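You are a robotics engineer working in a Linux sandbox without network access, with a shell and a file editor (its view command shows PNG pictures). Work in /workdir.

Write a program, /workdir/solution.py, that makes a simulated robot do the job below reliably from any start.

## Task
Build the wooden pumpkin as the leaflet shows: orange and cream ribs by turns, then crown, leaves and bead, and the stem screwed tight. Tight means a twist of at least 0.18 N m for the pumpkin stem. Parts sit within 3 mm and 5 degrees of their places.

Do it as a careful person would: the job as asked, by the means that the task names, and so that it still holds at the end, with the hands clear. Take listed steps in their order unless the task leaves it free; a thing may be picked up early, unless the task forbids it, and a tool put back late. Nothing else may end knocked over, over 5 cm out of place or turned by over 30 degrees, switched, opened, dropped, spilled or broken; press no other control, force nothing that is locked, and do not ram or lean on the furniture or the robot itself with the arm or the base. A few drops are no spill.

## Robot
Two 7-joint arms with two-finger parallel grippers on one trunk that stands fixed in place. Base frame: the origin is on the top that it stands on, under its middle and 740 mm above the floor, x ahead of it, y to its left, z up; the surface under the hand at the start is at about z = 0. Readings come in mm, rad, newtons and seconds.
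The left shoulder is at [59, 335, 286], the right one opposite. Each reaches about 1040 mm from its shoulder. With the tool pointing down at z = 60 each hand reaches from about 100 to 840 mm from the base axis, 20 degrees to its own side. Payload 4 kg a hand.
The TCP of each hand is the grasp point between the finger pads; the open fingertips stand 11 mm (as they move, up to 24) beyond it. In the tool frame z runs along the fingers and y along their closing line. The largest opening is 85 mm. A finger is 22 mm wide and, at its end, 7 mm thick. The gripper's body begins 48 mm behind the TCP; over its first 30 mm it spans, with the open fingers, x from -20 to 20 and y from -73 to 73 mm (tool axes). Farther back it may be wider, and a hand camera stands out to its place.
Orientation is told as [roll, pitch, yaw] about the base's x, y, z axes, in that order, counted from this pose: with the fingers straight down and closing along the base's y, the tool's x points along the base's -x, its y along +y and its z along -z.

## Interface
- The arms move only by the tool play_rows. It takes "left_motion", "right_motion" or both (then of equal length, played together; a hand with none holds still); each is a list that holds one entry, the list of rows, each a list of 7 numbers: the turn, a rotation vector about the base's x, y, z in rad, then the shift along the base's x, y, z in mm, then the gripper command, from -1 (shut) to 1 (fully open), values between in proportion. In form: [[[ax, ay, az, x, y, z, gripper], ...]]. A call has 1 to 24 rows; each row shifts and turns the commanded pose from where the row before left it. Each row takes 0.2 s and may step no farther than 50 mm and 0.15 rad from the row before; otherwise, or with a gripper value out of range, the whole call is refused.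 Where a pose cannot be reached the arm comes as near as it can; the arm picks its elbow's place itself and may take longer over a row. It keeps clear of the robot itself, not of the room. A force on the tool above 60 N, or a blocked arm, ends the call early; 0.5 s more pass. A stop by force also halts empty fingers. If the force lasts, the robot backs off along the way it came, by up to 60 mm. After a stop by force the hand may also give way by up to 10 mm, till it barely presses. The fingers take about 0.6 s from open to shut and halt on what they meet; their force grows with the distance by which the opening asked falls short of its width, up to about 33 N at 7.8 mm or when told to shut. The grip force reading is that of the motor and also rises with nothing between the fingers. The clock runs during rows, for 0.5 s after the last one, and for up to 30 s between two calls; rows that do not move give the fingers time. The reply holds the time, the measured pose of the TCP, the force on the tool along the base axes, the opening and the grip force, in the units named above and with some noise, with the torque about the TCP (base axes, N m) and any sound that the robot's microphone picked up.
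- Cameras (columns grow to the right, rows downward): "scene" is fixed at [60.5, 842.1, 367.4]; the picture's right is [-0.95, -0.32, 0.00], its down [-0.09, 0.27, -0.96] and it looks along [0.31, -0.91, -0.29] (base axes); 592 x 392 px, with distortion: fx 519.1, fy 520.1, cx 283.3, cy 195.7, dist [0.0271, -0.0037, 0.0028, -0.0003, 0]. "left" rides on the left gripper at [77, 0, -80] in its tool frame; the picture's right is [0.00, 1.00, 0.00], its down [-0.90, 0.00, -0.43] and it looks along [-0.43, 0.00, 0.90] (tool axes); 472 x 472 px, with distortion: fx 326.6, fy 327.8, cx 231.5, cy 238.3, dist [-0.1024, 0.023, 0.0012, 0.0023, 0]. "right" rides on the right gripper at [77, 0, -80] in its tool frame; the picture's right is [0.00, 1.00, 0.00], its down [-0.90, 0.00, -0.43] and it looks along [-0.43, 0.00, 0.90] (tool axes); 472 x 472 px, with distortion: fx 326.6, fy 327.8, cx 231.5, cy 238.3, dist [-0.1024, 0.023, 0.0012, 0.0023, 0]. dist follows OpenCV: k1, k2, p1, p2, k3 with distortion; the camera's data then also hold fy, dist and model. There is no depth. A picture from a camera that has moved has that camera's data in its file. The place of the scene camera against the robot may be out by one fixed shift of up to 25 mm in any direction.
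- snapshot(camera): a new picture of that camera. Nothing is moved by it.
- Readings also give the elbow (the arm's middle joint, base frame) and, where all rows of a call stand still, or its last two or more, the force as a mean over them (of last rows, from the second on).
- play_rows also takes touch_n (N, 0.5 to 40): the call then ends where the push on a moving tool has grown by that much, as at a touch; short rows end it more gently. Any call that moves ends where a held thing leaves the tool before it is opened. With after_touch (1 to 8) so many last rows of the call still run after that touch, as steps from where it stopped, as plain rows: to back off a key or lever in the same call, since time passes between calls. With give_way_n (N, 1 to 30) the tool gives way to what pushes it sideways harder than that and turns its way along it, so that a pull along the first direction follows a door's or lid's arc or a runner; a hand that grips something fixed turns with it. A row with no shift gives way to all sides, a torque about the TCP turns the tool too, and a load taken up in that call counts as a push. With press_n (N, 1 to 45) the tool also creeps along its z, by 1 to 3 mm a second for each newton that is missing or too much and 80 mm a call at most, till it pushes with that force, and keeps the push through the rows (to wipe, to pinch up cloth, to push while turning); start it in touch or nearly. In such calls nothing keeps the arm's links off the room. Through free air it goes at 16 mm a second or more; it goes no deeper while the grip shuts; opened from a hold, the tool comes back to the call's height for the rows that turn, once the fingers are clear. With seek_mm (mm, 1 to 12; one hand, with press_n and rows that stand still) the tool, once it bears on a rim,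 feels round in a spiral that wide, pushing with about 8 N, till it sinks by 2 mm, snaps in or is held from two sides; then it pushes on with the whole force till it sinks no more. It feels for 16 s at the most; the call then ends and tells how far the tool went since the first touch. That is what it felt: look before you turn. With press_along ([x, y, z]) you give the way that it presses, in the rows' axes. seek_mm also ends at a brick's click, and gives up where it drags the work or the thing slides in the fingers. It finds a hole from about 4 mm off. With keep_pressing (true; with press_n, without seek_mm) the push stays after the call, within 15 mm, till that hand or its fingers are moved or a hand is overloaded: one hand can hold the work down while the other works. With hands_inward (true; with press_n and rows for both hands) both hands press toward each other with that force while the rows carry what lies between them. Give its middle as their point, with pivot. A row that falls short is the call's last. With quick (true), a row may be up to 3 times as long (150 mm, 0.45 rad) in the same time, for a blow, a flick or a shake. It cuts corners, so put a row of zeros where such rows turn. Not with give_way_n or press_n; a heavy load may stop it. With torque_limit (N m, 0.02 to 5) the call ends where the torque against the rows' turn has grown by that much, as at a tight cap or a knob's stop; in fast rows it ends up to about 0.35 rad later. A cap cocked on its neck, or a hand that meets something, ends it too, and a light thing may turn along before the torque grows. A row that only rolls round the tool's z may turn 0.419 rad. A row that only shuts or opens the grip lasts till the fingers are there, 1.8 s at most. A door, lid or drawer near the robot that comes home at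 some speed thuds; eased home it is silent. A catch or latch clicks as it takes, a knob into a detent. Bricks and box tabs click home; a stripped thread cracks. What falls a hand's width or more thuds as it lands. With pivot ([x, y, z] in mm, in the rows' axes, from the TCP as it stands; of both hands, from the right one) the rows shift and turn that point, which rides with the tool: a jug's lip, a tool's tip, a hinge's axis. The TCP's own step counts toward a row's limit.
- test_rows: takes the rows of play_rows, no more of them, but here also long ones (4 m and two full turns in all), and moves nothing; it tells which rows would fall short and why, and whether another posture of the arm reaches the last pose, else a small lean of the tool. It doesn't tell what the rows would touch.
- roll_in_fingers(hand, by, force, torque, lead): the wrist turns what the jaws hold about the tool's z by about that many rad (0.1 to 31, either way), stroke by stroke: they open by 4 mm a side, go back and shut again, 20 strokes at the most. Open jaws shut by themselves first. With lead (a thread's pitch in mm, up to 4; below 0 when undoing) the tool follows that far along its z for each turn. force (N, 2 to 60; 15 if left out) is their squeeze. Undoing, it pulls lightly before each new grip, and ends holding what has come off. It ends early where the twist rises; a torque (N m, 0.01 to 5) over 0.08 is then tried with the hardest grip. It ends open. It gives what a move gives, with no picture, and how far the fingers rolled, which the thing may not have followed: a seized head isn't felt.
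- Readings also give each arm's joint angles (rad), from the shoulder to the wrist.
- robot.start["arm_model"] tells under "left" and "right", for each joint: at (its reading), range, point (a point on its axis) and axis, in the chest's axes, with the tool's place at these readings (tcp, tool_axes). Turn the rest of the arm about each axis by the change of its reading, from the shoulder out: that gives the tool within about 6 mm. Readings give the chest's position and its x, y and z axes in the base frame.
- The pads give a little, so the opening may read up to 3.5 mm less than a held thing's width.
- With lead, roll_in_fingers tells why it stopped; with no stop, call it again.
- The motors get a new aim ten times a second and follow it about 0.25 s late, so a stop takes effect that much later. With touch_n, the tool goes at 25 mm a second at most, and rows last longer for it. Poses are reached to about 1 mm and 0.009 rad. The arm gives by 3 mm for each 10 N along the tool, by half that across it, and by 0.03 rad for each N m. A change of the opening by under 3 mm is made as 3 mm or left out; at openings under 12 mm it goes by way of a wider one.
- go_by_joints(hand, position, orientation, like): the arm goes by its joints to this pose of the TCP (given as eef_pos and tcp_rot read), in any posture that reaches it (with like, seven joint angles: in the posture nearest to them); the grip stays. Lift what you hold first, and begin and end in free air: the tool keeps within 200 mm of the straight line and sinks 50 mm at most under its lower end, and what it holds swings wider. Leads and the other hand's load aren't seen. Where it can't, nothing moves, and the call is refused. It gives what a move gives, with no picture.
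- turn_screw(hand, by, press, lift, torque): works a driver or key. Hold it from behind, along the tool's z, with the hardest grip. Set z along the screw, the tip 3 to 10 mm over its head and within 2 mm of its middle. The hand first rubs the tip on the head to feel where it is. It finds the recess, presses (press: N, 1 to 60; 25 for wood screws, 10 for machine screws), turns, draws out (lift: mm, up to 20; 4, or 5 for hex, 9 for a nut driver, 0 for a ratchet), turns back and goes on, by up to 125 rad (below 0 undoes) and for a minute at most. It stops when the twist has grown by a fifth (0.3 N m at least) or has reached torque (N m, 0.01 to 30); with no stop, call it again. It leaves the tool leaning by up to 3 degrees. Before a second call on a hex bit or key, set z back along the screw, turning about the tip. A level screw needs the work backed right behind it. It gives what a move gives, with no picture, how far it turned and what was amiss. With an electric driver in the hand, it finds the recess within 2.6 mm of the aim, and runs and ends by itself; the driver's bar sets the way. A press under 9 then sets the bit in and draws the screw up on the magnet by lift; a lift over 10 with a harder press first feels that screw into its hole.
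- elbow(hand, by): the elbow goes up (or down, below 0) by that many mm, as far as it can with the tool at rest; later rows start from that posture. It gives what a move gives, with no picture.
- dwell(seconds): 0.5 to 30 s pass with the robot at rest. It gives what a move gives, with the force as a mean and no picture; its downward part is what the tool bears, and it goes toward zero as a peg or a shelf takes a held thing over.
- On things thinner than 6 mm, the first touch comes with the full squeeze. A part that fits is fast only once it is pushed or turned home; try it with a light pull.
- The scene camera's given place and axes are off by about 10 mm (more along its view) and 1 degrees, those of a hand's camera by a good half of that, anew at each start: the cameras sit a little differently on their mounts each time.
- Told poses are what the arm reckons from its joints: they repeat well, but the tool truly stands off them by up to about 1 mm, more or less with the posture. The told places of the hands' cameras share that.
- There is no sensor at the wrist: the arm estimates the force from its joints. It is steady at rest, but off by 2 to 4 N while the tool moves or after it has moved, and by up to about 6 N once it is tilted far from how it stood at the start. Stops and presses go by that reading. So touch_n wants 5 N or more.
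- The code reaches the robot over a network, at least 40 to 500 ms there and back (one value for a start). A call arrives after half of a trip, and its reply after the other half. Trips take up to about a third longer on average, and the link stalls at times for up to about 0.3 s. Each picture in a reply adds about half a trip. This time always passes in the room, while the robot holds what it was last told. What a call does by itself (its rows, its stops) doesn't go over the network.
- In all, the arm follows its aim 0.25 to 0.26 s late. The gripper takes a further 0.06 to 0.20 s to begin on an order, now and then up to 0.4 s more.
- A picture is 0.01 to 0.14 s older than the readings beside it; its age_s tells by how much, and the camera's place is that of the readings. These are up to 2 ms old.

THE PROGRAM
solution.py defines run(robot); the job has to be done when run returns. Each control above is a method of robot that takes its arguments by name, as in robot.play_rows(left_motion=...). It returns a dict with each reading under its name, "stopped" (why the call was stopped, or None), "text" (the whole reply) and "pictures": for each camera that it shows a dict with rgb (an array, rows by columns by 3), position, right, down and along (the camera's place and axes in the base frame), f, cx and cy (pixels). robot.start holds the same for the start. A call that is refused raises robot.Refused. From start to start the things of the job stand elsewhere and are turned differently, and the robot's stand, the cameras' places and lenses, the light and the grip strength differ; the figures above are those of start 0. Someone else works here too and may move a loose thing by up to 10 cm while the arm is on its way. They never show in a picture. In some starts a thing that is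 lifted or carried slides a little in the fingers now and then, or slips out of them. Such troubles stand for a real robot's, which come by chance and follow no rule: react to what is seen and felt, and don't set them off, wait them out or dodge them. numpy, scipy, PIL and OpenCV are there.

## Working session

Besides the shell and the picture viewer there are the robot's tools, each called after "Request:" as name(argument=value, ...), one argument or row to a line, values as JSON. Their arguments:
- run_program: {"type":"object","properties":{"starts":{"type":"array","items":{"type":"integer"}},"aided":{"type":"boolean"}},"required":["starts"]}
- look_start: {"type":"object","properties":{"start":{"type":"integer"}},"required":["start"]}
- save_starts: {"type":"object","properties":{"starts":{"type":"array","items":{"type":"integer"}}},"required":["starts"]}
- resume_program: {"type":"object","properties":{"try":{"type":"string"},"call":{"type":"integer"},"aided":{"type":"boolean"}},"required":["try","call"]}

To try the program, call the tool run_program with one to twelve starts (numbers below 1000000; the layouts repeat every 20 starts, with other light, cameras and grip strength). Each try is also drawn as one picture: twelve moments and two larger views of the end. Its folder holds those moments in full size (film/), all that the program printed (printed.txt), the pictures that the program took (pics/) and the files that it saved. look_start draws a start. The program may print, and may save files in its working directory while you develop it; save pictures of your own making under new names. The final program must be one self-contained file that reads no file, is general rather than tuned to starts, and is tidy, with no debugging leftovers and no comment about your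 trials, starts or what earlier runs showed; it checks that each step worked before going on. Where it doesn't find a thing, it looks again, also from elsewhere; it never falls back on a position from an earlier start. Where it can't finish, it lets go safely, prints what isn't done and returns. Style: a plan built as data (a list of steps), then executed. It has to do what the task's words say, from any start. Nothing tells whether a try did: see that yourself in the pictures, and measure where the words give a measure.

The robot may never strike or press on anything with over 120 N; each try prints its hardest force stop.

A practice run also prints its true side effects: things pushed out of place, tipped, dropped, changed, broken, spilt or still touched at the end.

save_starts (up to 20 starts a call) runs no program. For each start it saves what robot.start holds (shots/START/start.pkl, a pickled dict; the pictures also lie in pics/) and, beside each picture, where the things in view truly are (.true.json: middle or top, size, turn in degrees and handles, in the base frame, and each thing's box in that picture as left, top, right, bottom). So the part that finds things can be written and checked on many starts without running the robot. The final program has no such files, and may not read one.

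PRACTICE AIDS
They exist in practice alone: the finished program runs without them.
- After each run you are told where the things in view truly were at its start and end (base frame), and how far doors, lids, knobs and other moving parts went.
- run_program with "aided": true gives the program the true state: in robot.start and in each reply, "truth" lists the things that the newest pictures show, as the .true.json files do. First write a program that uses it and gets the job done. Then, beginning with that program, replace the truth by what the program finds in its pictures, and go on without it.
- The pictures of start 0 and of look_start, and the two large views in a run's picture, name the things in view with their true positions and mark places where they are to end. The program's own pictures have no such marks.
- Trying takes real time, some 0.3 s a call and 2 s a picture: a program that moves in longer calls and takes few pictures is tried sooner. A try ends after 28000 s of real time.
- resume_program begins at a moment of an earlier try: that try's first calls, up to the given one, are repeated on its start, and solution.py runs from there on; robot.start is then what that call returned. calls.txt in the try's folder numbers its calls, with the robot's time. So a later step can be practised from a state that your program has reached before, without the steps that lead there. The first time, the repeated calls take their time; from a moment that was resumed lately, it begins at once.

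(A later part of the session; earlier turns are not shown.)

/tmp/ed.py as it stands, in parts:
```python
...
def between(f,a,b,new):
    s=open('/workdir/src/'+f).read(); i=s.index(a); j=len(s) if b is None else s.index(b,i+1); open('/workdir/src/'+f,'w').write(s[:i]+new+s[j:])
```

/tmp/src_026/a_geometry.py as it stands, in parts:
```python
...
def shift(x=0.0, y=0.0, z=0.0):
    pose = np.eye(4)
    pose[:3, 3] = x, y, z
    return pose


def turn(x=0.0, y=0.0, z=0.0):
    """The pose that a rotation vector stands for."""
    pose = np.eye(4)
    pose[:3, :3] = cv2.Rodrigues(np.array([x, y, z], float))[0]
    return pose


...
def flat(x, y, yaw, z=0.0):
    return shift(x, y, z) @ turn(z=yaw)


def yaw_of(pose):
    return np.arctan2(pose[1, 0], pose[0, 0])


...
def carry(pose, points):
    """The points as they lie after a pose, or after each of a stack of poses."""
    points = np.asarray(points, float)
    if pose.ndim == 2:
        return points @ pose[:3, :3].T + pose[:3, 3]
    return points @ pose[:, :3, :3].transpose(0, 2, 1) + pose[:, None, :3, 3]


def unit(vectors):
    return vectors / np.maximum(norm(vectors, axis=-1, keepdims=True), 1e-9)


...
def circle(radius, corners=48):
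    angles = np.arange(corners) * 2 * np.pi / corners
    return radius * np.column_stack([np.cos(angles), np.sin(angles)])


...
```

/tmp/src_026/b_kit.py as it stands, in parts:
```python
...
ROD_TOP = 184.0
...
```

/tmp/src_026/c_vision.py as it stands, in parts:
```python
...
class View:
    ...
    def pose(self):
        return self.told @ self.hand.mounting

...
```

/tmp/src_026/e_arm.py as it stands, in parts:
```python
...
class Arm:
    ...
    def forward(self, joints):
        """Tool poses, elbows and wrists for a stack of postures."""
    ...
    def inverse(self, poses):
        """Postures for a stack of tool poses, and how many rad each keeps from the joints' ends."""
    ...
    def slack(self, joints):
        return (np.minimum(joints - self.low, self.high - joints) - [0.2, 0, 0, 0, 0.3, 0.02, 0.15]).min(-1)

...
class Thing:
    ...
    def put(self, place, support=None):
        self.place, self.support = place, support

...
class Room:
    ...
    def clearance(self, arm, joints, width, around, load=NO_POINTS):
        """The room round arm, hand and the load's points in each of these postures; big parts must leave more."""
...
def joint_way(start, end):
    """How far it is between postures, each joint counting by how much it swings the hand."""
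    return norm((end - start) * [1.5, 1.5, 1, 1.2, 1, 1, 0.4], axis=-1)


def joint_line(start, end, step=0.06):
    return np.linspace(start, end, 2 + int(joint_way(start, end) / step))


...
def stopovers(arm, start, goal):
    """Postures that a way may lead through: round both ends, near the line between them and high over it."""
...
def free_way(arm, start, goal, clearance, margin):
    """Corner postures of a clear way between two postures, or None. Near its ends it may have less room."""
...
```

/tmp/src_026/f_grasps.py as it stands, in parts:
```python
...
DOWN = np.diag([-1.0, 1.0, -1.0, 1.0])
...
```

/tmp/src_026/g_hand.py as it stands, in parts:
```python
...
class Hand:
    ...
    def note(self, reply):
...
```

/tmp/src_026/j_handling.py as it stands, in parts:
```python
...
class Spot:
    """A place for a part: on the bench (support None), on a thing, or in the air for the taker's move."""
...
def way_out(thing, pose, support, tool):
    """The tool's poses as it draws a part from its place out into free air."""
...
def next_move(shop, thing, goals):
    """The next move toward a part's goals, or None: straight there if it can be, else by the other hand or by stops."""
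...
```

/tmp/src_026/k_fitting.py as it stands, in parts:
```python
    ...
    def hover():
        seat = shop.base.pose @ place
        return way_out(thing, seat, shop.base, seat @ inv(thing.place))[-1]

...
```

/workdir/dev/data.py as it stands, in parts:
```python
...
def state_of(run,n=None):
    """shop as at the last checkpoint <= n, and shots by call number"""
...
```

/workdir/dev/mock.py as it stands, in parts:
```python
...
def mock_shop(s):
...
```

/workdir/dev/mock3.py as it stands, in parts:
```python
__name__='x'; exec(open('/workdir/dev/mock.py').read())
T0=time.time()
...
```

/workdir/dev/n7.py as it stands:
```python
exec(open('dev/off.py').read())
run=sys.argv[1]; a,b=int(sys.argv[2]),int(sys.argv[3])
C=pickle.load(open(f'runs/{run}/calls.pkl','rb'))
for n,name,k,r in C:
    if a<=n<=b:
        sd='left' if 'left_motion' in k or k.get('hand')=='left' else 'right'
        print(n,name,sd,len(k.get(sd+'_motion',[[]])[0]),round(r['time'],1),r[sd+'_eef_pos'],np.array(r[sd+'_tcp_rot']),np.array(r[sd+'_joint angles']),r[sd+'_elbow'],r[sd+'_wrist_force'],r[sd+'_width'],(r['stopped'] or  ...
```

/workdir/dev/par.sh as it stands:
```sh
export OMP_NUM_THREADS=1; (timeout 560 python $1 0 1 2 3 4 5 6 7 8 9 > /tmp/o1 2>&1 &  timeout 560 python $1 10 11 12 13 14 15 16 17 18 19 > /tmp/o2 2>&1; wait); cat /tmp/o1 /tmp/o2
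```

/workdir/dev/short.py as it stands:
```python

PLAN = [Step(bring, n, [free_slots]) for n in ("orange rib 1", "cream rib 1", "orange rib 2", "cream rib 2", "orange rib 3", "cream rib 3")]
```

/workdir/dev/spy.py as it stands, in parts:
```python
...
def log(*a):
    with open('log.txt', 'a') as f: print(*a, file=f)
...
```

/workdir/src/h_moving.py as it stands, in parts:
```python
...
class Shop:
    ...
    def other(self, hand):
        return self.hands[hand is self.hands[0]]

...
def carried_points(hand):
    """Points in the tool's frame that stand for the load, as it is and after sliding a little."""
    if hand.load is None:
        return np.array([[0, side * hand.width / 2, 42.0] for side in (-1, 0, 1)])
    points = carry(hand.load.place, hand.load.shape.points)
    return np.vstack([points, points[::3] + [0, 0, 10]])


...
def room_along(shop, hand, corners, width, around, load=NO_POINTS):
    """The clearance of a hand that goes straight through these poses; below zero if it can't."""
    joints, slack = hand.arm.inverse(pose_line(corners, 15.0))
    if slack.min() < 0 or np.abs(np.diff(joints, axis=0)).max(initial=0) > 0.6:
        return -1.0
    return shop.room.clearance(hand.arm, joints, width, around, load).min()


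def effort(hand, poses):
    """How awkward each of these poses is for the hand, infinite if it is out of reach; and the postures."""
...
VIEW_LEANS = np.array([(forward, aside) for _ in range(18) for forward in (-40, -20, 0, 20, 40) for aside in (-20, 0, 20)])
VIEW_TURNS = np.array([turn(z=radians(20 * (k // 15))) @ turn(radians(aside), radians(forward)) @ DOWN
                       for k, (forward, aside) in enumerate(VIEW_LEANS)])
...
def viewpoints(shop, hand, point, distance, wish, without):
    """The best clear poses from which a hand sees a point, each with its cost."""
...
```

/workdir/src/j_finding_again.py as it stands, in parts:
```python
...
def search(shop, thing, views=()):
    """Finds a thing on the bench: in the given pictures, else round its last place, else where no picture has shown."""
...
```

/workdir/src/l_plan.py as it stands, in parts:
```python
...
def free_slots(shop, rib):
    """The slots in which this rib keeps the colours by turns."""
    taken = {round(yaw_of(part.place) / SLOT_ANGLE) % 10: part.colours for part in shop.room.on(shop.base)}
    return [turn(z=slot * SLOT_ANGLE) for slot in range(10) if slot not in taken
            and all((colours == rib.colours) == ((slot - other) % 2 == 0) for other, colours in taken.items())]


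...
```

```bash
cd /workdir && grep -n "cream rib 2 right cost 3.27" -A22 runs/026_start213/log.txt | cut -c1-230; python dev/n7.py 026_start213 572 593 | cut -c1-200
```

```text
270:cream rib 2 right cost 3.27 to base call 563 t 1146.3 cpu 171
271-   measure base 0.83 295 [ 0.26  0.19 -0.07] [-1.38 -2.82  0.21]
272-   hold cream rib 2 0.97 59 [ 2.27  0.15 -0.61] [5.2  0.   2.55] width 5.9 TRUE [-2.   -0.57  1.11] tilt 0 (mine 0.3) yaw 164.0 (mine 164.0)
273-   hold cream rib 2 0.87 61 [ 0.    0.26 -0.  ] [7.49 0.   3.01] width 5.9 TRUE [ 0.28 -0.58  0.49] tilt 0 (mine 0.2) yaw 164.0 (mine 164.0)
274-   measure base 0.8 338 [-0.26  0.    0.24] [ 0.31  0.56 -0.16]
275-   hold cream rib 2 0.99 68 [ 2.46  0.08 -0.74] [-0.16  0.    0.9 ] width 5.9 TRUE [-1.74 -1.28  0.89] tilt 1 (mine 0.5) yaw 165.0 (mine 164.5)
276-   hold cream rib 2 0.88 61 [0.   0.16 0.  ] [0.76 0.   2.22] width 5.9 TRUE [ 0.72 -1.3   0.14] tilt 1 (mine 0.5) yaw 165.0 (mine 164.4)
277-      sink to -5 [-0.1  -0.19  8.75  0.42 -0.6   8.88] [-0.6 -0.1  2. ] True
278-   hold cream rib 2 0.96 135 [ 0.27 -0.13 -0.27] [0.   6.61 0.  ] width 5.9 TRUE [ 0.45 -1.22  0.55] tilt 0 (mine 0.6) yaw 180.0 (mine 179.8)
279-   side pads 0.92 47 [ 0.22 -0.13  0.56]
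280-MISHAP NoWay('the right hand has no clear way') call 583
281-checkpoint 583 mishap t 1190.3
282-cream rib 2 right cost 2.28 to base call 583 t 1190.3 cpu 189
283-MISHAP NoWay('the right hand has no clear way') call 583
284-checkpoint 583 mishap t 1190.3
285-cream rib 2 right cost 2.28 to base call 583 t 1190.3 cpu 202
286-MISHAP NoWay('the right hand has no clear way') call 583
287-checkpoint 583 mishap t 1190.3
288-cream rib 2 right cost 2.28 to base call 583 t 1190.3 cpu 216
289-MISHAP NoWay('the right hand has no clear way') call 583
290-checkpoint 583 mishap t 1190.3
291-STOPPED the right hand has no clear way
292-NOTE put aside cream rib 2 call 583
572 play_rows right 3 1166.1 [253.2, 324.4, 148.2] [ 0.02  0.   -0.27] [ 1.1   1.13 -0.73  0.62  0.65  1.51  1.37] [236.9, 6.1, 467.9] [0.1, -1.0, 1.3] 5.9 
573 play_rows right 1 1167.1 [253.7, 323.5, 148.1] [ 0.02  0.   -0.27] [ 1.1   1.13 -0.74  0.63  0.65  1.51  1.37] [237.9, 5.1, 469.0] [-0.8, -0.7, 1.6] 5.9 
574 play_rows right 1 1168.0 [254.1, 322.5, 148.2] [ 0.02  0.   -0.27] [ 1.1   1.13 -0.74  0.63  0.65  1.5   1.37] [239.2, 4.0, 470.0] [-0.4, -0.2, 1.6] 5.9 
575 play_rows right 1 1168.8 [253.2, 323.4, 147.9] [ 0.02  0.   -0.27] [ 1.1   1.13 -0.73  0.62  0.65  1.51  1.37] [238.1, 5.2, 469.1] [-1.5, -0.1, 1.5] 5.9 
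576 play_rows right 8 1170.5 [254.0, 323.5, 146.4] [ 0.02  0.   -0.27] [ 1.1   1.13 -0.73  0.62  0.65  1.5   1.37] [237.9, 5.0, 468.0] [-0.6, -0.1, 2.0] 5.9 stopped in row 5 (right hand): the force on
577 play_rows right 8 1172.7 [233.2, 329.8, 181.5] [ 0.02 -0.01 -0.27] [ 1.16  1.11 -0.73  0.55  0.64  1.58  1.36] [217.0, 9.9, 476.9] [0.7, -0.9, -0.1] 5.9 
578 play_rows right 16 1178.4 [398.5, 0.4, 339.9] [0.01 0.   0.  ] [ 0.22  0.56 -1.01  1.24  0.46  1.57  2.  ] [275.0, -291.1, 644.8] [-0.5, -0.4, 0.4] 5.9 
579 play_rows left 16 1183.0 [442.1, 89.6, 389.5] [ 0.41 -0.68 -2.59] [ 0.53  0.44  0.7   1.4  -0.94  1.83 -0.56] [222.1, 242.0, 663.9] [1.6, 0.2, -3.5] 31.5 
580 dwell right 0 1184.1 [399.0, 0.8, 340.1] [0.01 0.   0.  ] [ 0.22  0.56 -1.01  1.24  0.46  1.57  2.  ] [276.0, -290.8, 645.0] [-0.8, -0.5, 0.7] 5.9 
582 dwell right 0 1185.3 [399.0, 0.8, 340.1] [0.01 0.   0.  ] [ 0.22  0.56 -1.01  1.24  0.46  1.57  2.  ] [276.0, -290.8, 645.0] [-0.8, -0.6, 0.5] 5.9 
583 play_rows left 16 1190.3 [195.1, 563.6, 429.5] [ 0.   -0.    2.62] [ 0.08 -0.22  0.87  1.58  0.17  1.7   1.33] [-25.7, 345.0, 698.1] [1.8, -1.1, -1.2] 31.5 
584 play_rows right 7 1222.4 [540.9, -94.2, 228.5] [ 0.    0.   -0.52] [ 0.04  0.73 -0.82  1.26  0.52  1.36  1.79] [338.9, -327.2, 600.9] [0.9, 1.0, 0.2] 5.9 
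585 dwell right 0 1223.5 [540.9, -94.2, 228.4] [ 0.    0.01 -0.52] [ 0.04  0.73 -0.82  1.26  0.52  1.36  1.79] [339.1, -328.0, 601.1] [0.8, 1.0, 0.2] 5.9 
587 play_rows right 20 1228.3 [540.4, -94.0, 128.2] [ 0.    0.01 -0.52] [ 0.04  0.84 -0.76  1.42  0.6   1.12  1.72] [369.9, -323.1, 571.2] [1.0, 0.1, 0.6] 5.9 
588 play_rows right 8 1230.3 [540.2, -94.5, 122.4] [ 0.    0.01 -0.52] [ 0.05  0.84 -0.76  1.43  0.6   1.11  1.72] [370.9, -323.0, 569.0] [1.0, 0.0, 0.7] 5.9 stopped in row 7 (right hand): the force o
589 play_rows right 1 1231.3 [540.2, -94.5, 122.3] [ 0.    0.01 -0.52] [ 0.05  0.84 -0.76  1.43  0.6   1.11  1.72] [370.9, -322.0, 569.0] [1.2, 0.0, 0.2] 16.1 
590 play_rows right 5 1232.8 [540.0, -94.1, 207.4] [ 0.    0.01 -0.52] [ 0.04  0.75 -0.81  1.31  0.53  1.3   1.78] [342.8, -327.0, 596.9] [0.2, -0.2, 0.4] 16.1 
591 dwell right 0 1233.9 [539.9, -94.1, 206.9] [ 0.    0.01 -0.52] [ 0.04  0.75 -0.8   1.31  0.53  1.3   1.78] [343.0, -325.9, 597.0] [0.1, -0.2, 0.7] 16.1 
593 play_rows right 20 1238.7 [195.3, -563.6, 430.2] [ 0.   -0.01 -2.62] [-1.24 -0.1  -0.17  1.55 -0.01  1.68  1.59] [41.1, -292.0, 703.9] [-0.3, -0.8, -0.8] 16.1 
```

```bash
cd /workdir && grep -n "DROP large leaf" -A50 runs/026_start217/log.txt | cut -c1-200 | head -75
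```

```text
403:NOTE DROP large leaf [619.87 401.26 174.78] call 806
404-   [807] SOUND ['heard: thud']
405-MISHAP Lost('the large leaf is not where it was') call 808
406-checkpoint 808 mishap t 1665.6
407-   search part large leaf at [626.07 366.62   0.  ] False call 811
408-      score 0.5 [603.34 408.76 106.85] 0
409-   search part large leaf at [603.34 408.76 106.85] True call 814
410-      score 0.54 [609.32 429.77  83.35] 1
411-   search part large leaf at [609.32 429.77  83.35] True call 817
412-      score 0.56 [616.44 417.31 111.25] 2
413-   guess large leaf 0.0 [633.88 392.74   4.  ] 146
414-   anyhow large leaf [(0.58, 77), (0.57, 75), (0.66, 86), (0.61, 81)] False TRUE [-1.13  2.73  1.52] tilt 0 (mine 59.9) yaw -155.0 (mine -156.3)
415-   search part large leaf at [616.44 417.31 111.25] True call 820
416-      score 0.43 [616.47 418.46 111.36] 3
417-   guess large leaf 0.0 [633.88 392.74   4.  ] 146
418-   anyhow large leaf [(0.53, 92), (0.44, 95), (0.47, 84), (0.31, 55)] False TRUE [-0.39  0.56  2.39] tilt 0 (mine 95.9) yaw -155.0 (mine -155.8)
419-   search part large leaf at [616.47 418.46 111.36] True call 823
420-      score 0.31 [615.55 417.51 111.19] 4
421-   guess large leaf 0.0 [635.08 391.55   4.  ] 145
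422-   anyhow large leaf [(0.42, 97), (0.49, 84), (0.42, 101), (0.37, 58)] False TRUE [-0.88  2.25  1.05] tilt 0 (mine 76.2) yaw -155.0 (mine -159.2)
423-   search part large leaf at [615.55 417.51 111.19] True call 827
424-      score 0.21 [615.6  417.9  111.17] 5
425-   guess large leaf 0.03 [650.52 385.48   4.  ] -107
426-   anyhow large leaf [(0.43, 75), (0.45, 88), (0.4, 77), (0.43, 81)] False TRUE [-0.68 -0.29  1.3 ] tilt 0 (mine 77.6) yaw -155.0 (mine -153.4)
427-   search part large leaf at [615.6  417.9  111.17] True call 830
428-      score 0.24 [632.12 369.    37.76] 5
429-   guess large leaf 0.0 [604.54 366.77   4.  ] -40
430-   anyhow large leaf [(0.37, 40), (0.33, 30), (0.4, 40), (0.34, 32)] False TRUE [-22.54  46.42  80.42] tilt 0 (mine 48.0) yaw -155.0 (mine 57.9)
431-   search part large leaf at [632.12 369.    37.76] True call 833
432-      score 0.17 [520. 560.   0.] 0
433-   search part large leaf at [520. 560.   0.] False call 836
434-      score 0.17 [392. 104.   0.] 0
435-   search part large leaf at [392. 104.   0.] False call 840
436-      score -0.0 [704. -20.   0.] 0
437-   search part large leaf at [704. -20.   0.] False call 843
438-      score 0.0 [168. 356.   0.] 0
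439-   search part large leaf at [168. 356.   0.] False call 846
440-      score 0.0 [156. -12.   0.] 0
441-   search part large leaf at [156. -12.   0.] False call 849
442-      score -0.0 [ 368. -244.    0.] 0
443-   search part large leaf at [ 368. -244.    0.] False call 852
444-      score 0.0 [448. 136.   0.] 0
445-   search part large leaf at [448. 136.   0.] False call 856
446-      score -0.22 [-152.   88.    0.] 0
447-   search part large leaf at [-152.   88.    0.] False call 860
448-      score 0.0 [268. 600.   0.] 0
449-   search part large leaf at [268. 600.   0.] False call 864
450-      score 0.0 [ 200. -472.    0.] 0
451-   search part large leaf at [ 200. -472.    0.] False call 868
452-      score 0.0 [ -48. -240.    0.] 0
453-MISHAP NoWay('the large leaf is not to be found') call 872
```

```bash
cd /workdir && export OMP_NUM_THREADS=1 && sed -n 20,40p dev/data.py; cat > dev/t3.py <<'EOF'
exec(open('/workdir/dev/data.py').read())
shop,S=state_of('026_start213',583); h=shop.hands[1]; t=h.load; print(t.name,h.pose[:3,3],h.posture,shop.hands[0].posture,shop.hands[0].rest,shop.hands[0].width)
goals=[Spot(p,shop.base) for p in free_slots(shop,t)]
m=next_move(shop,t,goals); print(m.cost,np.degrees(yaw_of(m.goal.pose)))
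seat=m.goal.pose; hover=way_out(t,seat,shop.base,seat@inv(t.place))[-1]
above=shift(z=ROD_TOP+20-carry(hover@t.place,t.shape.points)[:,2].min())@hover
around,load=shop.around(h,posture=shop.other(h).posture),carried_points(h)
cl=partial(shop.room.clearance,h.arm,width=h.width,around=around,load=load)
for P in (hover,above):
    j,s=h.arm.inverse(P[None]); print(P[:3,3],j,s,cl(j),room_along(shop,h,[P],h.width,shop.around(h),load))
    print(cl(joint_line(h.posture,j[0],0.15)))
    print([free_way(h.arm,h.posture,j[0],cl,mg) is not None for mg in (20,11,5)])
    so=stopovers(h.arm,h.posture,j[0]); print(len(so),(cl(so)>5).sum())
EOF
python dev/t3.py
```

```text
    by={**shop.things, **{h.side: h for h in shop.hands}, None: None}
    for h in shop.hands: h.note({**C[-1][3]})
    for nm,(p,s) in st['things'].items(): shop.things[nm].put(A(p),by[s])
    for h,t in zip(shop.hands,st['tints']):
        a,h.opening,m,h.calibrated,r,c,l,g=st['hands'][h.side]; h.grasp=g and Grasp(A(g[0]),*g[1:]); h.aim,h.mounting,h.rest,h.camera,h.load,h.tint=A(a),A(m),A(r),A(c),by[l],A(t)
    for nm,v in st['seats'].items(): shop.things[nm].seat=v and Spot(A(v[0]),by[v[1]])
    shop.room.bench=A(st['bench']); shop.room.wall=A(st['wall']); shop.working=by[st['working']]; choose_rests(shop)
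    return shop,{s['n']:s for s in S}
cream rib 2 [399.    0.7 340.2] [ 0.77  0.39  0.    1.27  0.01  1.48 -2.38] [ 1.04 -0.1  -0.    1.56  0.    1.68  1.57] [ 1.05 -0.1  -0.    1.56  0.    1.68  1.57] 31.5
2.2819461520140987 164.33928112520925
[234.33 328.87 180.53] [[ 1.32  1.04  0.    0.55 -0.01  1.53 -1.56]] [0.25] [10.2] 10.201436630692612
[72.71 66.3  61.62 56.09 47.29 39.17 40.04  5.99 -2.86 -4.78  4.96 10.2 ]
[False, False, False]
112 88
[234.33 328.87 324.89] [[ 1.32  1.1   0.    0.   -0.01  2.03 -1.56]] [-0.3] [-1.91] -1.0
[72.71 68.01 64.46 62.11 56.59 50.33 44.54 39.28 39.62 42.03 40.75 39.01 39.81 31.85 20.55 -1.91]
[True, True, True]
98 87
```

```bash
cd /workdir && export OMP_NUM_THREADS=1 && cat >> dev/t3.py <<'EOF'
j=h.arm.inverse(hover[None])[0][0]; so=stopovers(h.arm,h.posture,j)
ok=[k for k,s in enumerate(so) if cl(joint_line(s,j)).min()>5]; print('reach goal',ok,[round(float(joint_way(so[k],j)),2) for k in ok])
rng=np.random.default_rng(0); loc=j+rng.normal(size=(200,7))*[.12,.12,0,.2,.2,.25,.3]; loc=loc[(h.arm.slack(loc)>0)]; loc=loc[cl(loc)>5]; print(len(loc))
g=[s for s in loc if cl(joint_line(s,j)).min()>5]; print(len(g), sum(cl(joint_line(s,h.posture)).min()>5 for s in g))
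print([ (cl(joint_line(so[k],h.posture)).min()).round() for k in ok])
EOF
python dev/t3.py | tail -4
```

```text
reach goal [] []
56
3 2
[]
```

```bash
cd /workdir && export OMP_NUM_THREADS=1 && python - <<'EOF'
exec(open('/workdir/dev/ed.py').read())
between('e_arm.py','def stopovers(','    high = start + (goal','''def stopovers(arm, start, goal):
    """Postures that a way may lead through: round both ends, near the line between them and high over it.

    Most are picked by chance, so that a second search may find what the first has missed.
    """
    generator = np.random.default_rng()
    poses, _, wrists = arm.forward(np.array([start, goal]))
    raised = [shift(*(pull * (arm.shoulder - wrist)[:2]), up) @ pose @ shift(z=-back)
              for pose, wrist in zip(poses, wrists) for pull in (0.0, 0.15, -0.15)
              for up, back in ((70, 0), (0, 70), (150, 0), (70, 90), (260, 0))]
    beside = [shift(*way, 35) @ pose for pose in poses for way in circle(55, 6)]
    beside += [shift(*generator.normal((0, 0, 50), 22)) @ pose @ turn(*generator.normal(0, 0.08, 3))
               for pose in poses for _ in range(16)]
    joints, slack = arm.inverse(np.array(raised + beside))
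    chance = generator.uniform(size=(60, 7))
''')
EOF
cat >> dev/t3.py <<'EOF'
for _ in range(8):
    t0=time.time(); print([free_way(h.arm,h.posture,j,cl,mg) is not None for mg in (20,11,5)],round(time.time()-t0,1))
EOF
python dev/t3.py | tail -12
```

```text
reach goal [37, 42] [0.23, 0.32]
56
3 2
[np.float64(3.0), np.float64(6.0)]
[False, False, False] 8.8
[False, False, True] 5.7
[False, False, True] 6.5
[False, False, True] 7.4
[False, False, True] 6.0
[False, True, True] 4.3
[False, False, True] 6.6
[False, False, True] 8.6
```

```bash
cd /workdir && grep "DROP cream rib 5" -A75 runs/026_start200/log.txt | grep -v "search part\|guess" | cut -c1-200 | head -50; echo; grep "orange rib 2 left cost 1.01" -A62 runs/026_start217/log.txt | grep -v "measure base" | cut -c1-200
```

```text
NOTE DROP cream rib 5 [ 135.31 -155.56  190.7 ] call 770
   [771] SOUND ['heard: thud']
MISHAP Lost('the cream rib 5 is not where it was') call 772
checkpoint 772 mishap t 1490.8
      score 0.54 [ 257.   -129.6    61.75] 0
      score 0.54 [ 241.5  -151.48    5.77] 1
      score 0.64 [ 246.93 -151.26    6.1 ] 2
   anyhow cream rib 5 [(0.5, 106), (0.47, 104), (0.5, 107), (0.5, 108), (0.57, 88)] True TRUE [ 1.32 -0.52  8.  ] tilt 86 (mine 90.0) yaw 88.0 (mine 87.1)
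      score 0.51 [ 242.56 -148.57   16.6 ] 3
   anyhow cream rib 5 [(0.46, 164), (0.46, 166), (0.48, 216), (0.68, 309), (0.59, 158)] True TRUE [ 1.1  -0.43 -2.42] tilt 86 (mine 86.7) yaw 88.0 (mine 89.1)
      score 0.38 [ 242.58 -150.43   11.24] 4
   anyhow cream rib 5 [(0.36, 174), (0.4, 172), (0.47, 188), (0.4, 195), (0.56, 176)] True TRUE [-0.32 -0.92  8.  ] tilt 86 (mine 90.0) yaw 88.0 (mine 89.0)
      score 0.33 [  77.42 -179.92  165.11] 0
      score 0.34 [ -66.82 -303.72   66.29] 0
      score 0.43 [ -68.79 -327.3    51.14] 1
      score 0.51 [ -66.42 -327.44   54.11] 2
   anyhow cream rib 5 [(0.31, 107), (0.32, 110), (0.31, 106), (0.26, 90)] False TRUE [303.49 178.05 -42.75] tilt 86 (mine 26.5) yaw 88.0 (mine 84.2)
      score 0.19 [284.  96.   0.] 0
      score -0.02 [260. 408.   0.] 0
      score 0.25 [315.98 579.57 171.18] 0
      score 0.23 [256.65 725.51  58.04] 0
      score 0.1 [ 432. -556.    0.] 0
      score 0.35 [ 443.52 -632.22  100.9 ] 0
      score 0.12 [224.  60.   0.] 0
      score 0.1 [748.   0.   0.] 0
      score 0.07 [-36. 288.   0.] 0
MISHAP NoWay('the cream rib 5 is not to be found') call 839
checkpoint 839 mishap t 1666.6
      score 0.5 [ 192.1  -120.81   56.36] 0
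      score 0.59 [ 235.8  -149.59   16.39] 1
      score 0.68 [ 236.97 -149.05   12.99] 2
   anyhow cream rib 5 [(0.82, 253), (0.82, 253), (0.77, 242), (0.81, 252), (0.51, 105)] True TRUE [-0.06  0.14 -1.29] tilt 86 (mine 86.0) yaw 88.0 (mine 88.2)
NOTE drag cream rib 5 left grasp 10.22 [101.42  27.18   0.  ] call 851
   measure cream rib 5 0.91 116 [ 1.2   0.25 -0.78] [ -0.    -0.   -20.52]
      score 0.51 [ 290.03 -102.87   65.8 ] 0
      score 0.71 [ 337.54 -123.26    3.83] 1
      score 0.79 [ 336.36 -122.7     3.24] 2
   anyhow cream rib 5 [(0.84, 276), (0.84, 276), (0.76, 246), (0.76, 246), (0.89, 280)] True TRUE [ 0.41  0.01 -0.  ] tilt 90 (mine 90.0) yaw 90.0 (mine 89.4)
cream rib 5 left cost 6.25 to [320.  32.   3.] call 880 t 1780.7 cpu 267
   measure cream rib 5 0.91 139 [-0.23  0.   -0.03] [-0.    0.    2.08]
   gripped True 21.6 21 [ 0.7 -1.2  1.2]
   hold cream rib 5 0.91 80 [-0.29  0.17 -0.93] [ 37.05  32.34 -18.29] width 21.1 TRUE [ 0.4  -0.63  0.58] tilt 88 (mine 87.2) yaw 91.0 (mine 90.5)
   measure cream rib 5 0.9 146 [-0.16  0.    1.38] [ 0.   -0.    6.05]
checkpoint 898 cream rib 5 t 1829.0
cream rib 5 left cost 1.51 to hand call 898 t 1829.0 cpu 268
   measure cream rib 5 0.81 124 [ 0.93  0.   -0.65] [-0.   -0.   -8.71]

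orange rib 2 left cost 1.01 to base call 185 t 451.2 cpu 64
   hold orange rib 2 0.79 49 [ 1.35  0.02 -2.97] [-2.4   0.   -1.18] width 6.1 TRUE [-1.38 -0.09  2.47] tilt 9 (mine 0.3) yaw -88.0 (mine -88.0)
   hold orange rib 2 0.83 55 [-0.   -0.27 -0.  ] [-4.85  0.   -0.94] width 6.1 TRUE [-0.03  0.1  -0.5 ] tilt 9 (mine 0.3) yaw -88.0 (mine -88.0)
   hold orange rib 2 0.78 50 [ 1.05  0.23 -0.92] [2.36 0.   0.15] width 6.1 TRUE [-0.7  -0.06  0.06] tilt 10 (mine 0.2) yaw -89.0 (mine -88.6)
   hold orange rib 2 0.71 46 [0.   0.13 0.  ] [ 1.57  0.   -0.45] width 6.1 TRUE [ 0.35  0.   -0.86] tilt 10 (mine 0.1) yaw -89.0 (mine -88.6)
      sink to -5 [-0.08  0.52  6.27 -0.    0.32  6.29] [0.4 0.6 2.2] True
      sink to wiggle [0.89 0.53 5.54 1.26 0.48 5.64] [ 0.3 -1.6  3.5] True
      sink to wiggle [0.89 0.47 5.34 1.26 0.62 5.44] [ 1.4 -2.8  5.6] True
   hold orange rib 2 0.79 50 [ 0.18  0.08 -1.1 ] [ 0.53  0.   -0.3 ] width 6.1 TRUE [-0.79  0.   -0.49] tilt 12 (mine 0.4) yaw -88.0 (mine -88.5)
   hold orange rib 2 0.77 51 [-0. -0.  0.] [-0.22  0.    0.41] width 6.1 TRUE [-0.61  0.07 -1.59] tilt 12 (mine 0.3) yaw -88.0 (mine -88.6)
      sink to -5 [ 0.53 -1.44  5.28  0.38 -1.18  5.24] [ 0.1 -0.7  1.5] True
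      sink to wiggle [ 1.73 -0.44  4.25  1.88 -0.48  4.29] [ 0.1 -1.8  3.9] True
      sink to wiggle [ 1.13 -0.38  3.85  1.28 -0.44  3.89] [ 0.3 -1.6  3.7] True
   hold orange rib 2 0.82 49 [-1.48 -0.15 -3.49] [-0.07  0.   -0.61] width 6.1 TRUE [-1.36  0.46  1.07] tilt 15 (mine 0.3) yaw -88.0 (mine -88.1)
   hold orange rib 2 0.71 46 [ 0.   -0.18  0.  ] [-0.28 -0.    1.45] width 6.1 TRUE [-2.84  0.5  -2.42] tilt 15 (mine 0.3) yaw -88.0 (mine -88.2)
      sink to -5 [0.07 0.83 3.32 0.34 1.32 3.39] [ 0.3 -0.5  2.1] True
      sink to wiggle [1.06 1.29 2.59 1.62 1.73 2.73] [ 0.  -2.7  3.1] True
      sink to wiggle [1.26 1.19 1.69 1.82 1.62 1.83] [-1.1 -2.3  4.1] True
   sits orange rib 2 0.33 32 [-0.36 -0.9   2.5 ] [  5.35  -3.65 -19.68] TRUE [  5.71 -28.42 -75.7 ] tilt 90 (mine 0.0) yaw -74.0 (mine -88.4)
MISHAP Lost('the orange rib 2 is not where it was') call 233
checkpoint 233 mishap t 544.0
   sits orange rib 2 0.21 29 [ 0.31  0.5  -0.55] [ 4.09 -4.35 26.6 ] TRUE [  5.52 -28.08 -76.11] tilt 90 (mine 0.1) yaw -74.0 (mine -88.3)
   search part orange rib 2 at [390.74 156.73   0.  ] False call 238
      score 0.54 [401.32  90.71  60.1 ] 0
   search part orange rib 2 at [401.32  90.71  60.1 ] True call 241
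      score 0.67 [408.19 127.37   4.48] 1
   search part orange rib 2 at [408.19 127.37   4.48] True call 244
      score 0.76 [407.76 127.66   2.73] 2
   guess orange rib 2 0.78 [406.91 127.07   3.  ] -74
   anyhow orange rib 2 [(0.84, 238), (0.86, 242), (0.84, 239), (0.85, 240), (0.87, 228)] True TRUE [ 0.14  0.54 -0.  ] tilt 90 (mine 90.0) yaw -74.0 (mine -74.0)
orange rib 2 left cost 1.49 to hand call 248 t 576.4 cpu 73
   measure orange rib 2 0.91 143 [-0.51 -0.   -0.1 ] [-0.   -0.    1.36]
   gripped True 22.1 21 [-0.3 -0.5  1.2]
   hold orange rib 2 0.97 89 [-0.87  1.22 -0.58] [  3.65   7.26 -10.8 ] width 22.1 TRUE [ 0.36 -0.15  1.04] tilt 50 (mine 50.5) yaw 1.0 (mine 0.7)
   gripped True 6.1 6 [-0.4 -1.   2.4]
checkpoint 268 orange rib 2 t 623.3
orange rib 2 right cost 2.06 to base call 268 t 623.3 cpu 74
   hold orange rib 2 0.89 56 [ 0.28 -0.73 -0.67] [-1.61 -0.   -0.31] width 6.1 TRUE [-1.22 -0.15  1.3 ] tilt 1 (mine 0.2) yaw -89.0 (mine -88.5)
   hold orange rib 2 0.89 56 [-0.   -0.79  0.  ] [-1.95 -0.   -0.59] width 6.1 TRUE [-0.94 -0.12  0.63] tilt 1 (mine 0.2) yaw -89.0 (mine -88.5)
   hold orange rib 2 0.84 53 [ 0.08 -0.09 -0.64] [1.62 0.   1.93] width 6.1 TRUE [-0.77 -0.01  1.23] tilt 1 (mine 0.2) yaw -89.0 (mine -88.6)
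   hold orange rib 2 0.84 54 [ 0.   -0.13 -0.  ] [1.34 0.   2.02] width 6.1 TRUE [-0.69  0.02  0.58] tilt 1 (mine 0.2) yaw -89.0 (mine -88.6)
      sink to -5 [-0.53  0.25  9.17 -0.69 -0.05  9.13] [-0.7 -0.5  1.3] True
   hold orange rib 2 0.99 135 [-0.36 -0.13 -0.26] [ 0.   -7.47  0.  ] width 6.1 TRUE [-0.02  0.11  0.46] tilt 1 (mine 0.5) yaw -89.0 (mine -88.6)
   side pads 0.81 30 [ 2.02 -0.13  0.14]
   hold orange rib 2 0.83 52 [2.73 0.   0.67] [ 0.8  -0.    0.56] width 6.1 TRUE [-0.24 -0.76 -0.15] tilt 1 (mine 0.4) yaw -89.0 (mine -88.6)
   hold orange rib 2 0.76 47 [-0.   -0.17  0.  ] [-0.41  0.   -1.35] width 6.1 TRUE [ 2.5  -0.67  0.52] tilt 1 (mine 0.5) yaw -89.0 (mine -88.5)
      sink to -5 [ 0.74  0.58  9.75  0.53 -0.25  9.71] [ 0.4 -0.5  2.5] True
   hold orange rib 2 0.83 52 [2.56 0.2  0.57] [ 0.75 -0.    0.6 ] width 6.1 TRUE [-1.17 -0.76  0.64] tilt 1 (mine 0.4) yaw -89.0 (mine -88.5)
   hold orange rib 2 0.76 47 [-0.    0.02 -0.  ] [-0.64  0.   -0.99] width 6.1 TRUE [ 1.39 -0.66  1.21] tilt 1 (mine 0.5) yaw -89.0 (mine -88.4)
      sink to -5 [ 0.05  2.14 14.81 -0.15  1.3  14.76] [-0.6 -0.7  2.3] True
   hold orange rib 2 0.73 46 [2.07 0.26 0.83] [ 0.54 -0.   -0.78] width 6.1 TRUE [-0.27 -0.54  5.37] tilt 0 (mine 0.1) yaw -89.0 (mine -88.4)
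   hold orange rib 2 0.68 42 [ 0.    0.12 -0.  ] [-0.7  -0.   -1.37] width 6.1 TRUE [ 1.79 -0.45  6.19] tilt 0 (mine 0.0) yaw -89.0 (mine -88.4)
```

```bash
cd /workdir && python dev/n7.py 026_start217 196 212 | cut -c1-150; cat > dev/t4.py <<'EOF'
import glob,re,numpy as np
np.set_printoptions(precision=1,suppress=True,linewidth=200)
V=lambda s:np.array(list(map(float,s.split())))
rows=[]
for f in sorted(glob.glob('/workdir/runs/02[1-6]*/log.txt')):
    L=open(f).read().split('\n')
    for i,l in enumerate(L):
        m=re.match(r'\s+side pads (\S+) (\d+) \[(.*?)\]',l)
        if not m or 'rib' not in L[i-1]: continue
        p=re.match(r'\s+hold .*? (\d\.\d+) (\d+) \[(.*?)\] \[(.*?)\].*TRUE \[(.*?)\]',L[i-1])
        nxt=next((x for x in L[i+1:i+4] if x.startswith('   hold')),None); s=next((x for x in L[i+1:i+8] if 'sink to -5' in x),None)
        if not p or not nxt or not s: continue
        n=re.match(r'\s+hold .*? (\d\.\d+) (\d+) \[(.*?)\] \[(.*?)\].*TRUE \[(.*?)\]',nxt)
        h=V(re.search(r'\[(.*?)\]',s)[1])[2]
        rows.append([float(m[1]),int(m[2]),*V(m[3])[[0,2]],*V(p[5])[[0,2]],*V(n[3])[[0,2]],h,float(p[1])])
R=np.array(rows); print(len(R)); print('share count | pads x z | true(before pads) x z | own next x z | height | ribshare')
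for r in R[np.argsort(-np.abs(R[:,2]))][:30]: print(r)
print('corr padx vs -true',np.corrcoef(R[:,2],-R[:,4])[0,1],'rms true before',np.sqrt((R[:,4]**2).mean()),'after',np.sqrt(((R[:,4]+R[:,2])**2).mean()))
print('z: rms true before',np.sqrt((R[:,5]**2).mean()),'after',np.sqrt(((R[:,5]+R[:,3])**2).mean()))
for lo,hi in ((0,.5),(.5,1),(1,1.5),(1.5,9)):
    k=(np.abs(R[:,2])>=lo)&(np.abs(R[:,2])<hi); print(lo,hi,k.sum(),'in',(R[k,8]<7.5).mean().round(2))
EOF
python dev/t4.py
```

```text
197 play_rows left 3 480.6 [402.3, 144.1, 148.6] [-0.01  0.    1.59] [-0.18  0.6  -0.99  1.92  0.62  0.95  0.44] [288.9, 379.0, 635.9] [1.0, 0.0, 1.6]
198 play_rows left 1 481.8 [401.6, 144.4, 148.8] [-0.01  0.    1.59] [-0.18  0.6  -0.99  1.92  0.62  0.95  0.44] [288.1, 379.3, 635.9] [1.1, 0.1, 1.7]
199 play_rows left 9 483.8 [402.0, 144.4, 143.5] [-0.    0.    1.59] [-0.17  0.61 -0.97  1.93  0.63  0.94  0.44] [291.0, 376.8, 633.9] [0.4, 0.6, 2.2]
200 play_rows left 10 486.7 [401.8, 143.0, 142.7] [-0.01  0.    1.59] [-0.16  0.61 -0.97  1.93  0.63  0.94  0.43] [291.0, 376.0, 634.0] [0.2, -1.4, 8.
201 play_rows left 1 487.6 [401.9, 143.5, 142.9] [-0.01  0.01  1.59] [-0.17  0.61 -0.97  1.93  0.62  0.94  0.44] [291.0, 376.9, 634.1] [0.3, -1.6, 3.5
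202 play_rows left 10 490.4 [402.0, 142.9, 142.5] [-0.01  0.01  1.59] [-0.17  0.61 -0.97  1.93  0.63  0.93  0.44] [291.0, 376.9, 634.1] [0.9, -3.6, 9.
203 play_rows left 1 491.5 [401.8, 143.5, 142.7] [-0.01  0.01  1.59] [-0.17  0.61 -0.97  1.93  0.62  0.93  0.44] [290.8, 377.0, 635.2] [1.4, -2.8, 5.6
204 play_rows left 8 494.2 [401.9, 125.8, 180.6] [-0.01 -0.    1.6 ] [-0.14  0.56 -1.01  1.84  0.56  1.04  0.46] [275.7, 370.1, 645.0] [0.5, -0.5, -0.
205 play_rows left 14 497.8 [400.0, 1.5, 339.4] [-0.   -0.01 -0.  ] [ 0.12  0.74 -1.41  1.24  0.74  1.7   1.79] [337.1, 307.0, 602.0] [-1.3, 0.4, 0.8]
206 play_rows left 14 501.5 [401.7, 125.8, 180.6] [-0.01 -0.    1.6 ] [-0.15  0.57 -1.02  1.84  0.56  1.05  0.45] [278.1, 371.0, 643.0] [0.1, -0.1, 1.
207 play_rows left 7 503.7 [400.9, 146.5, 157.0] [-0.01 -0.    1.59] [-0.19  0.58 -1.    1.91  0.6   0.97  0.46] [281.0, 380.0, 640.2] [1.0, -0.9, 2.3
208 dwell right 0 505.0 [329.8, -329.6, 430.4] [ 0.   -0.   -1.58] [-0.11 -0.1  -0.1   1.56 -0.01  1.68  1.58] [16.9, -329.9, 704.0] [-0.3, -0.8, 0.8]
210 play_rows left 3 507.0 [402.0, 144.2, 148.9] [-0.01 -0.    1.59] [-0.17  0.6  -0.98  1.92  0.62  0.95  0.44] [287.0, 376.9, 637.2] [1.6, -1.3, 1.9
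211 play_rows left 1 508.0 [401.5, 143.7, 148.8] [-0.01 -0.    1.59] [-0.17  0.6  -0.98  1.92  0.62  0.95  0.44] [287.0, 376.0, 637.0] [1.9, -1.5, 1.8
212 play_rows left 1 509.0 [400.5, 143.9, 148.9] [-0.01 -0.    1.59] [-0.17  0.59 -0.98  1.92  0.62  0.95  0.44] [287.0, 377.1, 637.0] [1.9, -1.3, 1.5
53
share count | pads x z | true(before pads) x z | own next x z | height | ribshare
[ 0.9 37.   2.1 -0.2 -1.8  0.9  1.6 -1.   4.4  1. ]
[ 0.8 30.   2.   0.1 -0.   0.5  2.7  0.7  9.8  1. ]
[ 0.9 34.  -1.9 -0.8  1.9  1.1 -0.2 -1.4 -0.4  0.9]
[ 0.7 33.  -1.8 -1.1  1.6  0.9 -0.3 -2.1 -1.3  1. ]
[ 0.7 29.  -1.8 -0.6  1.   0.5 -0.4 -0.9  1.4  0.9]
[ 0.9 44.   1.7  0.3 -0.9  0.   0.7  0.2  4.   0.9]
[ 0.9 37.  -1.6 -0.9  1.2  0.9  1.2 -0.5 -0.5  0.9]
[ 1.  42.   1.6 -0.2 -1.2  0.2  0.7 -0.9 -0.6  0.9]
[ 0.7 30.  -1.5 -1.2  0.9  1.2  0.1 -1.8 -1.   0.9]
[ 0.8 35.   1.4 -0.5 -0.   0.9  1.8 -0.5  5.6  0.9]
[ 0.6 21.  -1.3 -1.7  1.2  2.   1.2 -1.8 -0.1  0.9]
[ 0.9 44.  -1.3 -1.4  1.   1.2 -0.6  1.7 -0.2  1. ]
[ 1.  42.  -1.3 -0.7 -0.   0.2 -0.2 -1.7 -0.6  0.9]
[ 0.9 39.   1.2 -0.9 -1.   1.  -0.2 -1.2 -0.7  0.9]
[ 0.9 38.   1.2 -0.7 -0.1  0.7  1.3 -0.5  8.5  0.9]
[ 0.9 34.  -1.2 -0.7  1.   0.4 -0.1 -2.1 -0.7  0.9]
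[ 0.8 43.   1.  -0.5  0.5  0.6  1.6 -2.   3.6  1. ]
[ 0.8 38.  -1.  -0.8  0.9  0.5  0.3 -1.7  4.1  1. ]
[ 0.7 28.  -1.  -1.6  0.   1.2  0.5 -2.6 -2.1  0.9]
[ 0.9 45.   1.   0.2 -0.5  0.1  2.9 -1.1  7.7  0.9]
[ 0.9 43.   0.9 -0.1 -0.4  0.6  2.5 -1.6  2.5  0.9]
[ 1.  43.   0.9 -0.  -0.5  1.   1.5  0.2  9.1  1. ]
[ 1.  50.   0.8  1.4  0.1 -0.1  2.  -0.1  1.2  0.9]
[ 0.9 43.   0.8 -0.1  0.3  0.9  2.5 -1.   8.   0.9]
[ 0.9 32.   0.8 -0.4 -0.1 -0.2  0.5 -1.1 -1.4  0.9]
[ 0.7 25.  -0.8 -0.9  0.2  0.2 -0.  -2.4 -1.4  0.9]
[ 1.  41.  -0.8 -0.8  0.7  0.5  0.3 -0.1 -0.7  1. ]
[ 0.9 44.  -0.8 -0.3  1.1  0.5  0.1 -1.9 -0.3  0.9]
[ 1.  47.   0.7 -0.7 -0.7  0.3  0.3 -0.4 -0.4  1. ]
[ 0.9 40.  -0.6 -0.5  0.1  0.7  1.8 -1.6 -0.2  1. ]
corr padx vs -true 0.766310108977431 rms true before 0.7576378385083619 after 0.6467276117296871
z: rms true before 0.7958761636866181 after 0.520081633650312
0 0.5 20 in 0.85
0.5 1 16 in 0.81
1 1.5 9 in 0.89
1.5 9 8 in 0.88
```

```bash
cd /workdir && export OMP_NUM_THREADS=1 && cat > dev/t5.py <<'EOF'
__name__='x'; exec(open('/workdir/dev/mock.py').read())
for s in map(int,sys.argv[1:]):
    out=[]
    for side in (0,1):
      for flip in (0,1):
        shop=mock_shop(s); hand=shop.hands[side]; t=shop.things['cream rib 3']; g=t.grasps[flip]; t.put(inv(g.pose),hand); hand.load=t; hand.grasp=g; hand.width=6; hand.opening=0
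        def face_on(cameras):
            facing = np.abs(cameras[:, :3, 2] @ hand.pose[:3, 1]); return np.where(facing > 0.72, 8 - 8 * facing, np.inf)
        r=''
        for x,y,z in ((400,0,340),(330,0,420),(400,0,420),(400,120,400),(300,0,340)):
            y*=np.sign(hand.arm.shoulder[1])
            poses=np.array([flat(x,y,radians(yaw),z)@DOWN for yaw in range(0,360,30)]); costs=effort(hand,poses)[0]+3*np.abs(poses[:,1,0]); hand.pose=hand.aim=poses[costs.argmin()]
            room=room_along(shop,hand,[hand.pose],6,shop.around(hand),carried_points(hand))
            v=viewpoints(shop,shop.other(hand),t.middle,230,face_on,())
            r+=('+' if v else '-') if room>10 else 'x'
        out.append(r)
    print(s,*out,flush=True)
EOF
sh dev/par.sh dev/t5.py
```

```text
0 +++++ +++++ +++++ +++++
1 +++++ +++++ +++++ +++++
2 +++++ +++++ +++++ +++++
3 +++++ +++++ +++++ +++++
4 +++++ +++++ +++++ +++++
5 +++++ +++++ +++++ +++++
6 +++++ +++++ ----- ---+-
7 +++++ +++++ +++++ +++++
8 +++++ +++++ +++++ +++++
9 +++++ +++++ +++++ +++++
10 +++++ +++++ +++++ +++++
11 +++++ +++++ +++++ +++++
12 +++++ +++++ +++++ +++++
13 +++++ +++++ +++++ +++++
14 +++++ +++++ +++++ +++++
15 +++++ +++++ +++++ +++++
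16 +++++ +++++ +++++ +++++
17 +++++ +++++ +++++ +++++
18 +++++ +++++ +++++ +++++
19 +++++ +++++ ----- ---+-
```

```bash
cd /workdir && export OMP_NUM_THREADS=1 && cat > dev/t6.py <<'EOF'
exec(open('/workdir/dev/data.py').read())
shop,S=state_of('026_start217',185); C={c[0]:c for c in pickle.load(open('runs/026_start217/calls.pkl','rb'))}
for h in shop.hands: h.note(C[205][3]); h.aim=h.pose
hand,other=shop.hands; t=hand.load; print(t.middle, hand.pose[:3,1], other.width, other.load)
def face_on(cameras):
    facing = np.abs(cameras[:, :3, 2] @ hand.pose[:3, 1]); return np.where(facing > 0.72, 8 - 8 * facing, np.inf)
print(viewpoints(shop,other,t.middle,230,face_on,()))
for dist in (230,270,310):
  cameras, poses = VIEW_TURNS @ other.camera, VIEW_TURNS.copy()
  eyes = t.middle - dist * cameras[:, :3, :3] @ unit(np.array([0, -0.15, 1])); poses[:, :3, 3] = eyes - cameras[:, :3, 3]
  costs, joints = effort(other, poses); costs+=face_on(cameras)
  for k in np.argsort(costs)[:np.isfinite(costs).sum()]:
    print(dist,k,VIEW_LEANS[k],costs[k].round(1),poses[k,:3,3],shop.room.clearance(other.arm,joints[k:k+1],other.width,shop.around(other),carried_points(other)))
EOF
python dev/t6.py
```

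```text
[412.26   1.24 281.54] [ 0.  1. -0.] 32.3 None
[]
230 75 [-40 -20] 0.6 [380.84 -86.41 386.79] [12.38]
230 62 [-40  20] 0.7 [441.77 -86.31 387.42] [-52.02]
230 61 [-40   0] 0.8 [396.87 -80.21 395.01] [6.08]
230 47 [-40  20] 0.8 [410.04 -91.12 387.42] [10.34]
230 90 [-40 -20] 0.8 [412.72 -91.87 386.79] [-6.65]
230 76 [-40   0] 0.9 [425.66 -80.56 395.01] [-7.97]
230 60 [-40 -20] 1.2 [352.76 -70.38 386.79] [6.74]
230 46 [-40   0] 1.7 [369.94 -70.03 395.01] [8.89]
230 91 [-40   0] 1.8 [452.83 -71.05 395.01] [-49.92]
230 77 [-40  20] 1.9 [469.93 -70.94 387.42] [-85.3]
230 32 [-40  20] 1.9 [378.58 -84.79 387.42] [6.13]
230 93 [-20 -20] 2.0 [389.29 -55.94 407.83] [-18.78]
230 105 [-40 -20] 2.0 [444.54 -86.1  386.79] [-64.94]
230 78 [-20 -20] 2.0 [371.11 -44.64 407.83] [-17.67]
230 50 [-20  20] 2.1 [433.53 -55.1  408.51] [-13.21]
230 65 [-20  20] 2.3 [451.52 -44.43 408.51] [-3.21]
230 200 [-20  20] 3.2 [373.01  46.91 408.51] [-101.85]
270 75 [-40 -20] 0.6 [ 376.01 -120.8   406.64] [35.76]
270 62 [-40  20] 0.6 [ 446.53 -120.69  407.3 ] [-79.64]
270 61 [-40   0] 0.8 [ 391.02 -113.21  416.85] [26.52]
270 47 [-40  20] 0.8 [ 402.76 -125.06  407.3 ] [-4.47]
270 90 [-40 -20] 0.8 [ 419.93 -125.84  406.64] [-35.71]
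270 76 [-40   0] 0.8 [ 431.44 -113.57  416.85] [-35.34]
270 60 [-40 -20] 1.2 [ 336.45 -101.04  406.64] [29.23]
270 46 [-40   0] 1.7 [353.15 -99.04 416.85] [26.64]
270 32 [-40  20] 1.9 [ 360.13 -114.19  407.3 ] [30.26]
270 93 [-20 -20] 2.0 [390.64 -82.6  437.62] [-4.05]
270 78 [-20 -20] 2.0 [363.26 -70.15 437.62] [-6.84]
270 50 [-20  20] 2.0 [432.12 -81.73 438.32] [-4.6]
270 105 [-40 -20] 2.1 [ 462.94 -115.55  406.64] [-98.75]
270 91 [-40   0] 2.2 [ 469.56 -100.09  416.85] [-82.25]
270 77 [-40  20] 2.3 [ 486.17 -101.62  407.3 ] [-118.44]
270 65 [-20  20] 2.8 [459.3  -69.93 438.32] [-6.06]
310 75 [-40 -20] 0.6 [ 371.17 -155.18  426.5 ] [37.57]
310 62 [-40  20] 0.7 [ 451.29 -155.07  427.19] [-107.25]
310 61 [-40   0] 0.8 [ 385.16 -146.2   438.69] [23.49]
310 47 [-40  20] 0.8 [ 395.48 -159.    427.19] [-23.23]
310 90 [-40 -20] 0.8 [ 427.15 -159.8   426.5 ] [-64.77]
310 76 [-40   0] 0.8 [ 437.23 -146.58  438.69] [-62.71]
310 60 [-40 -20] 1.2 [ 320.15 -131.7   426.5 ] [40.51]
310 46 [-40   0] 1.7 [ 336.37 -128.04  438.69] [40.12]
310 32 [-40  20] 1.9 [ 341.68 -143.59  427.19] [43.07]
310 93 [-20 -20] 2.0 [ 391.98 -109.26  467.41] [30.61]
310 78 [-20 -20] 2.0 [355.41 -95.66 467.41] [26.25]
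310 50 [-20  20] 2.1 [ 430.71 -108.36  468.14] [4.69]
310 105 [-40 -20] 2.5 [ 481.34 -144.99  426.5 ] [-132.55]
310 91 [-40   0] 2.7 [ 486.28 -129.13  438.69] [-114.59]
310 65 [-20  20] 3.2 [467.08 -95.44 468.14] [-29.56]
```

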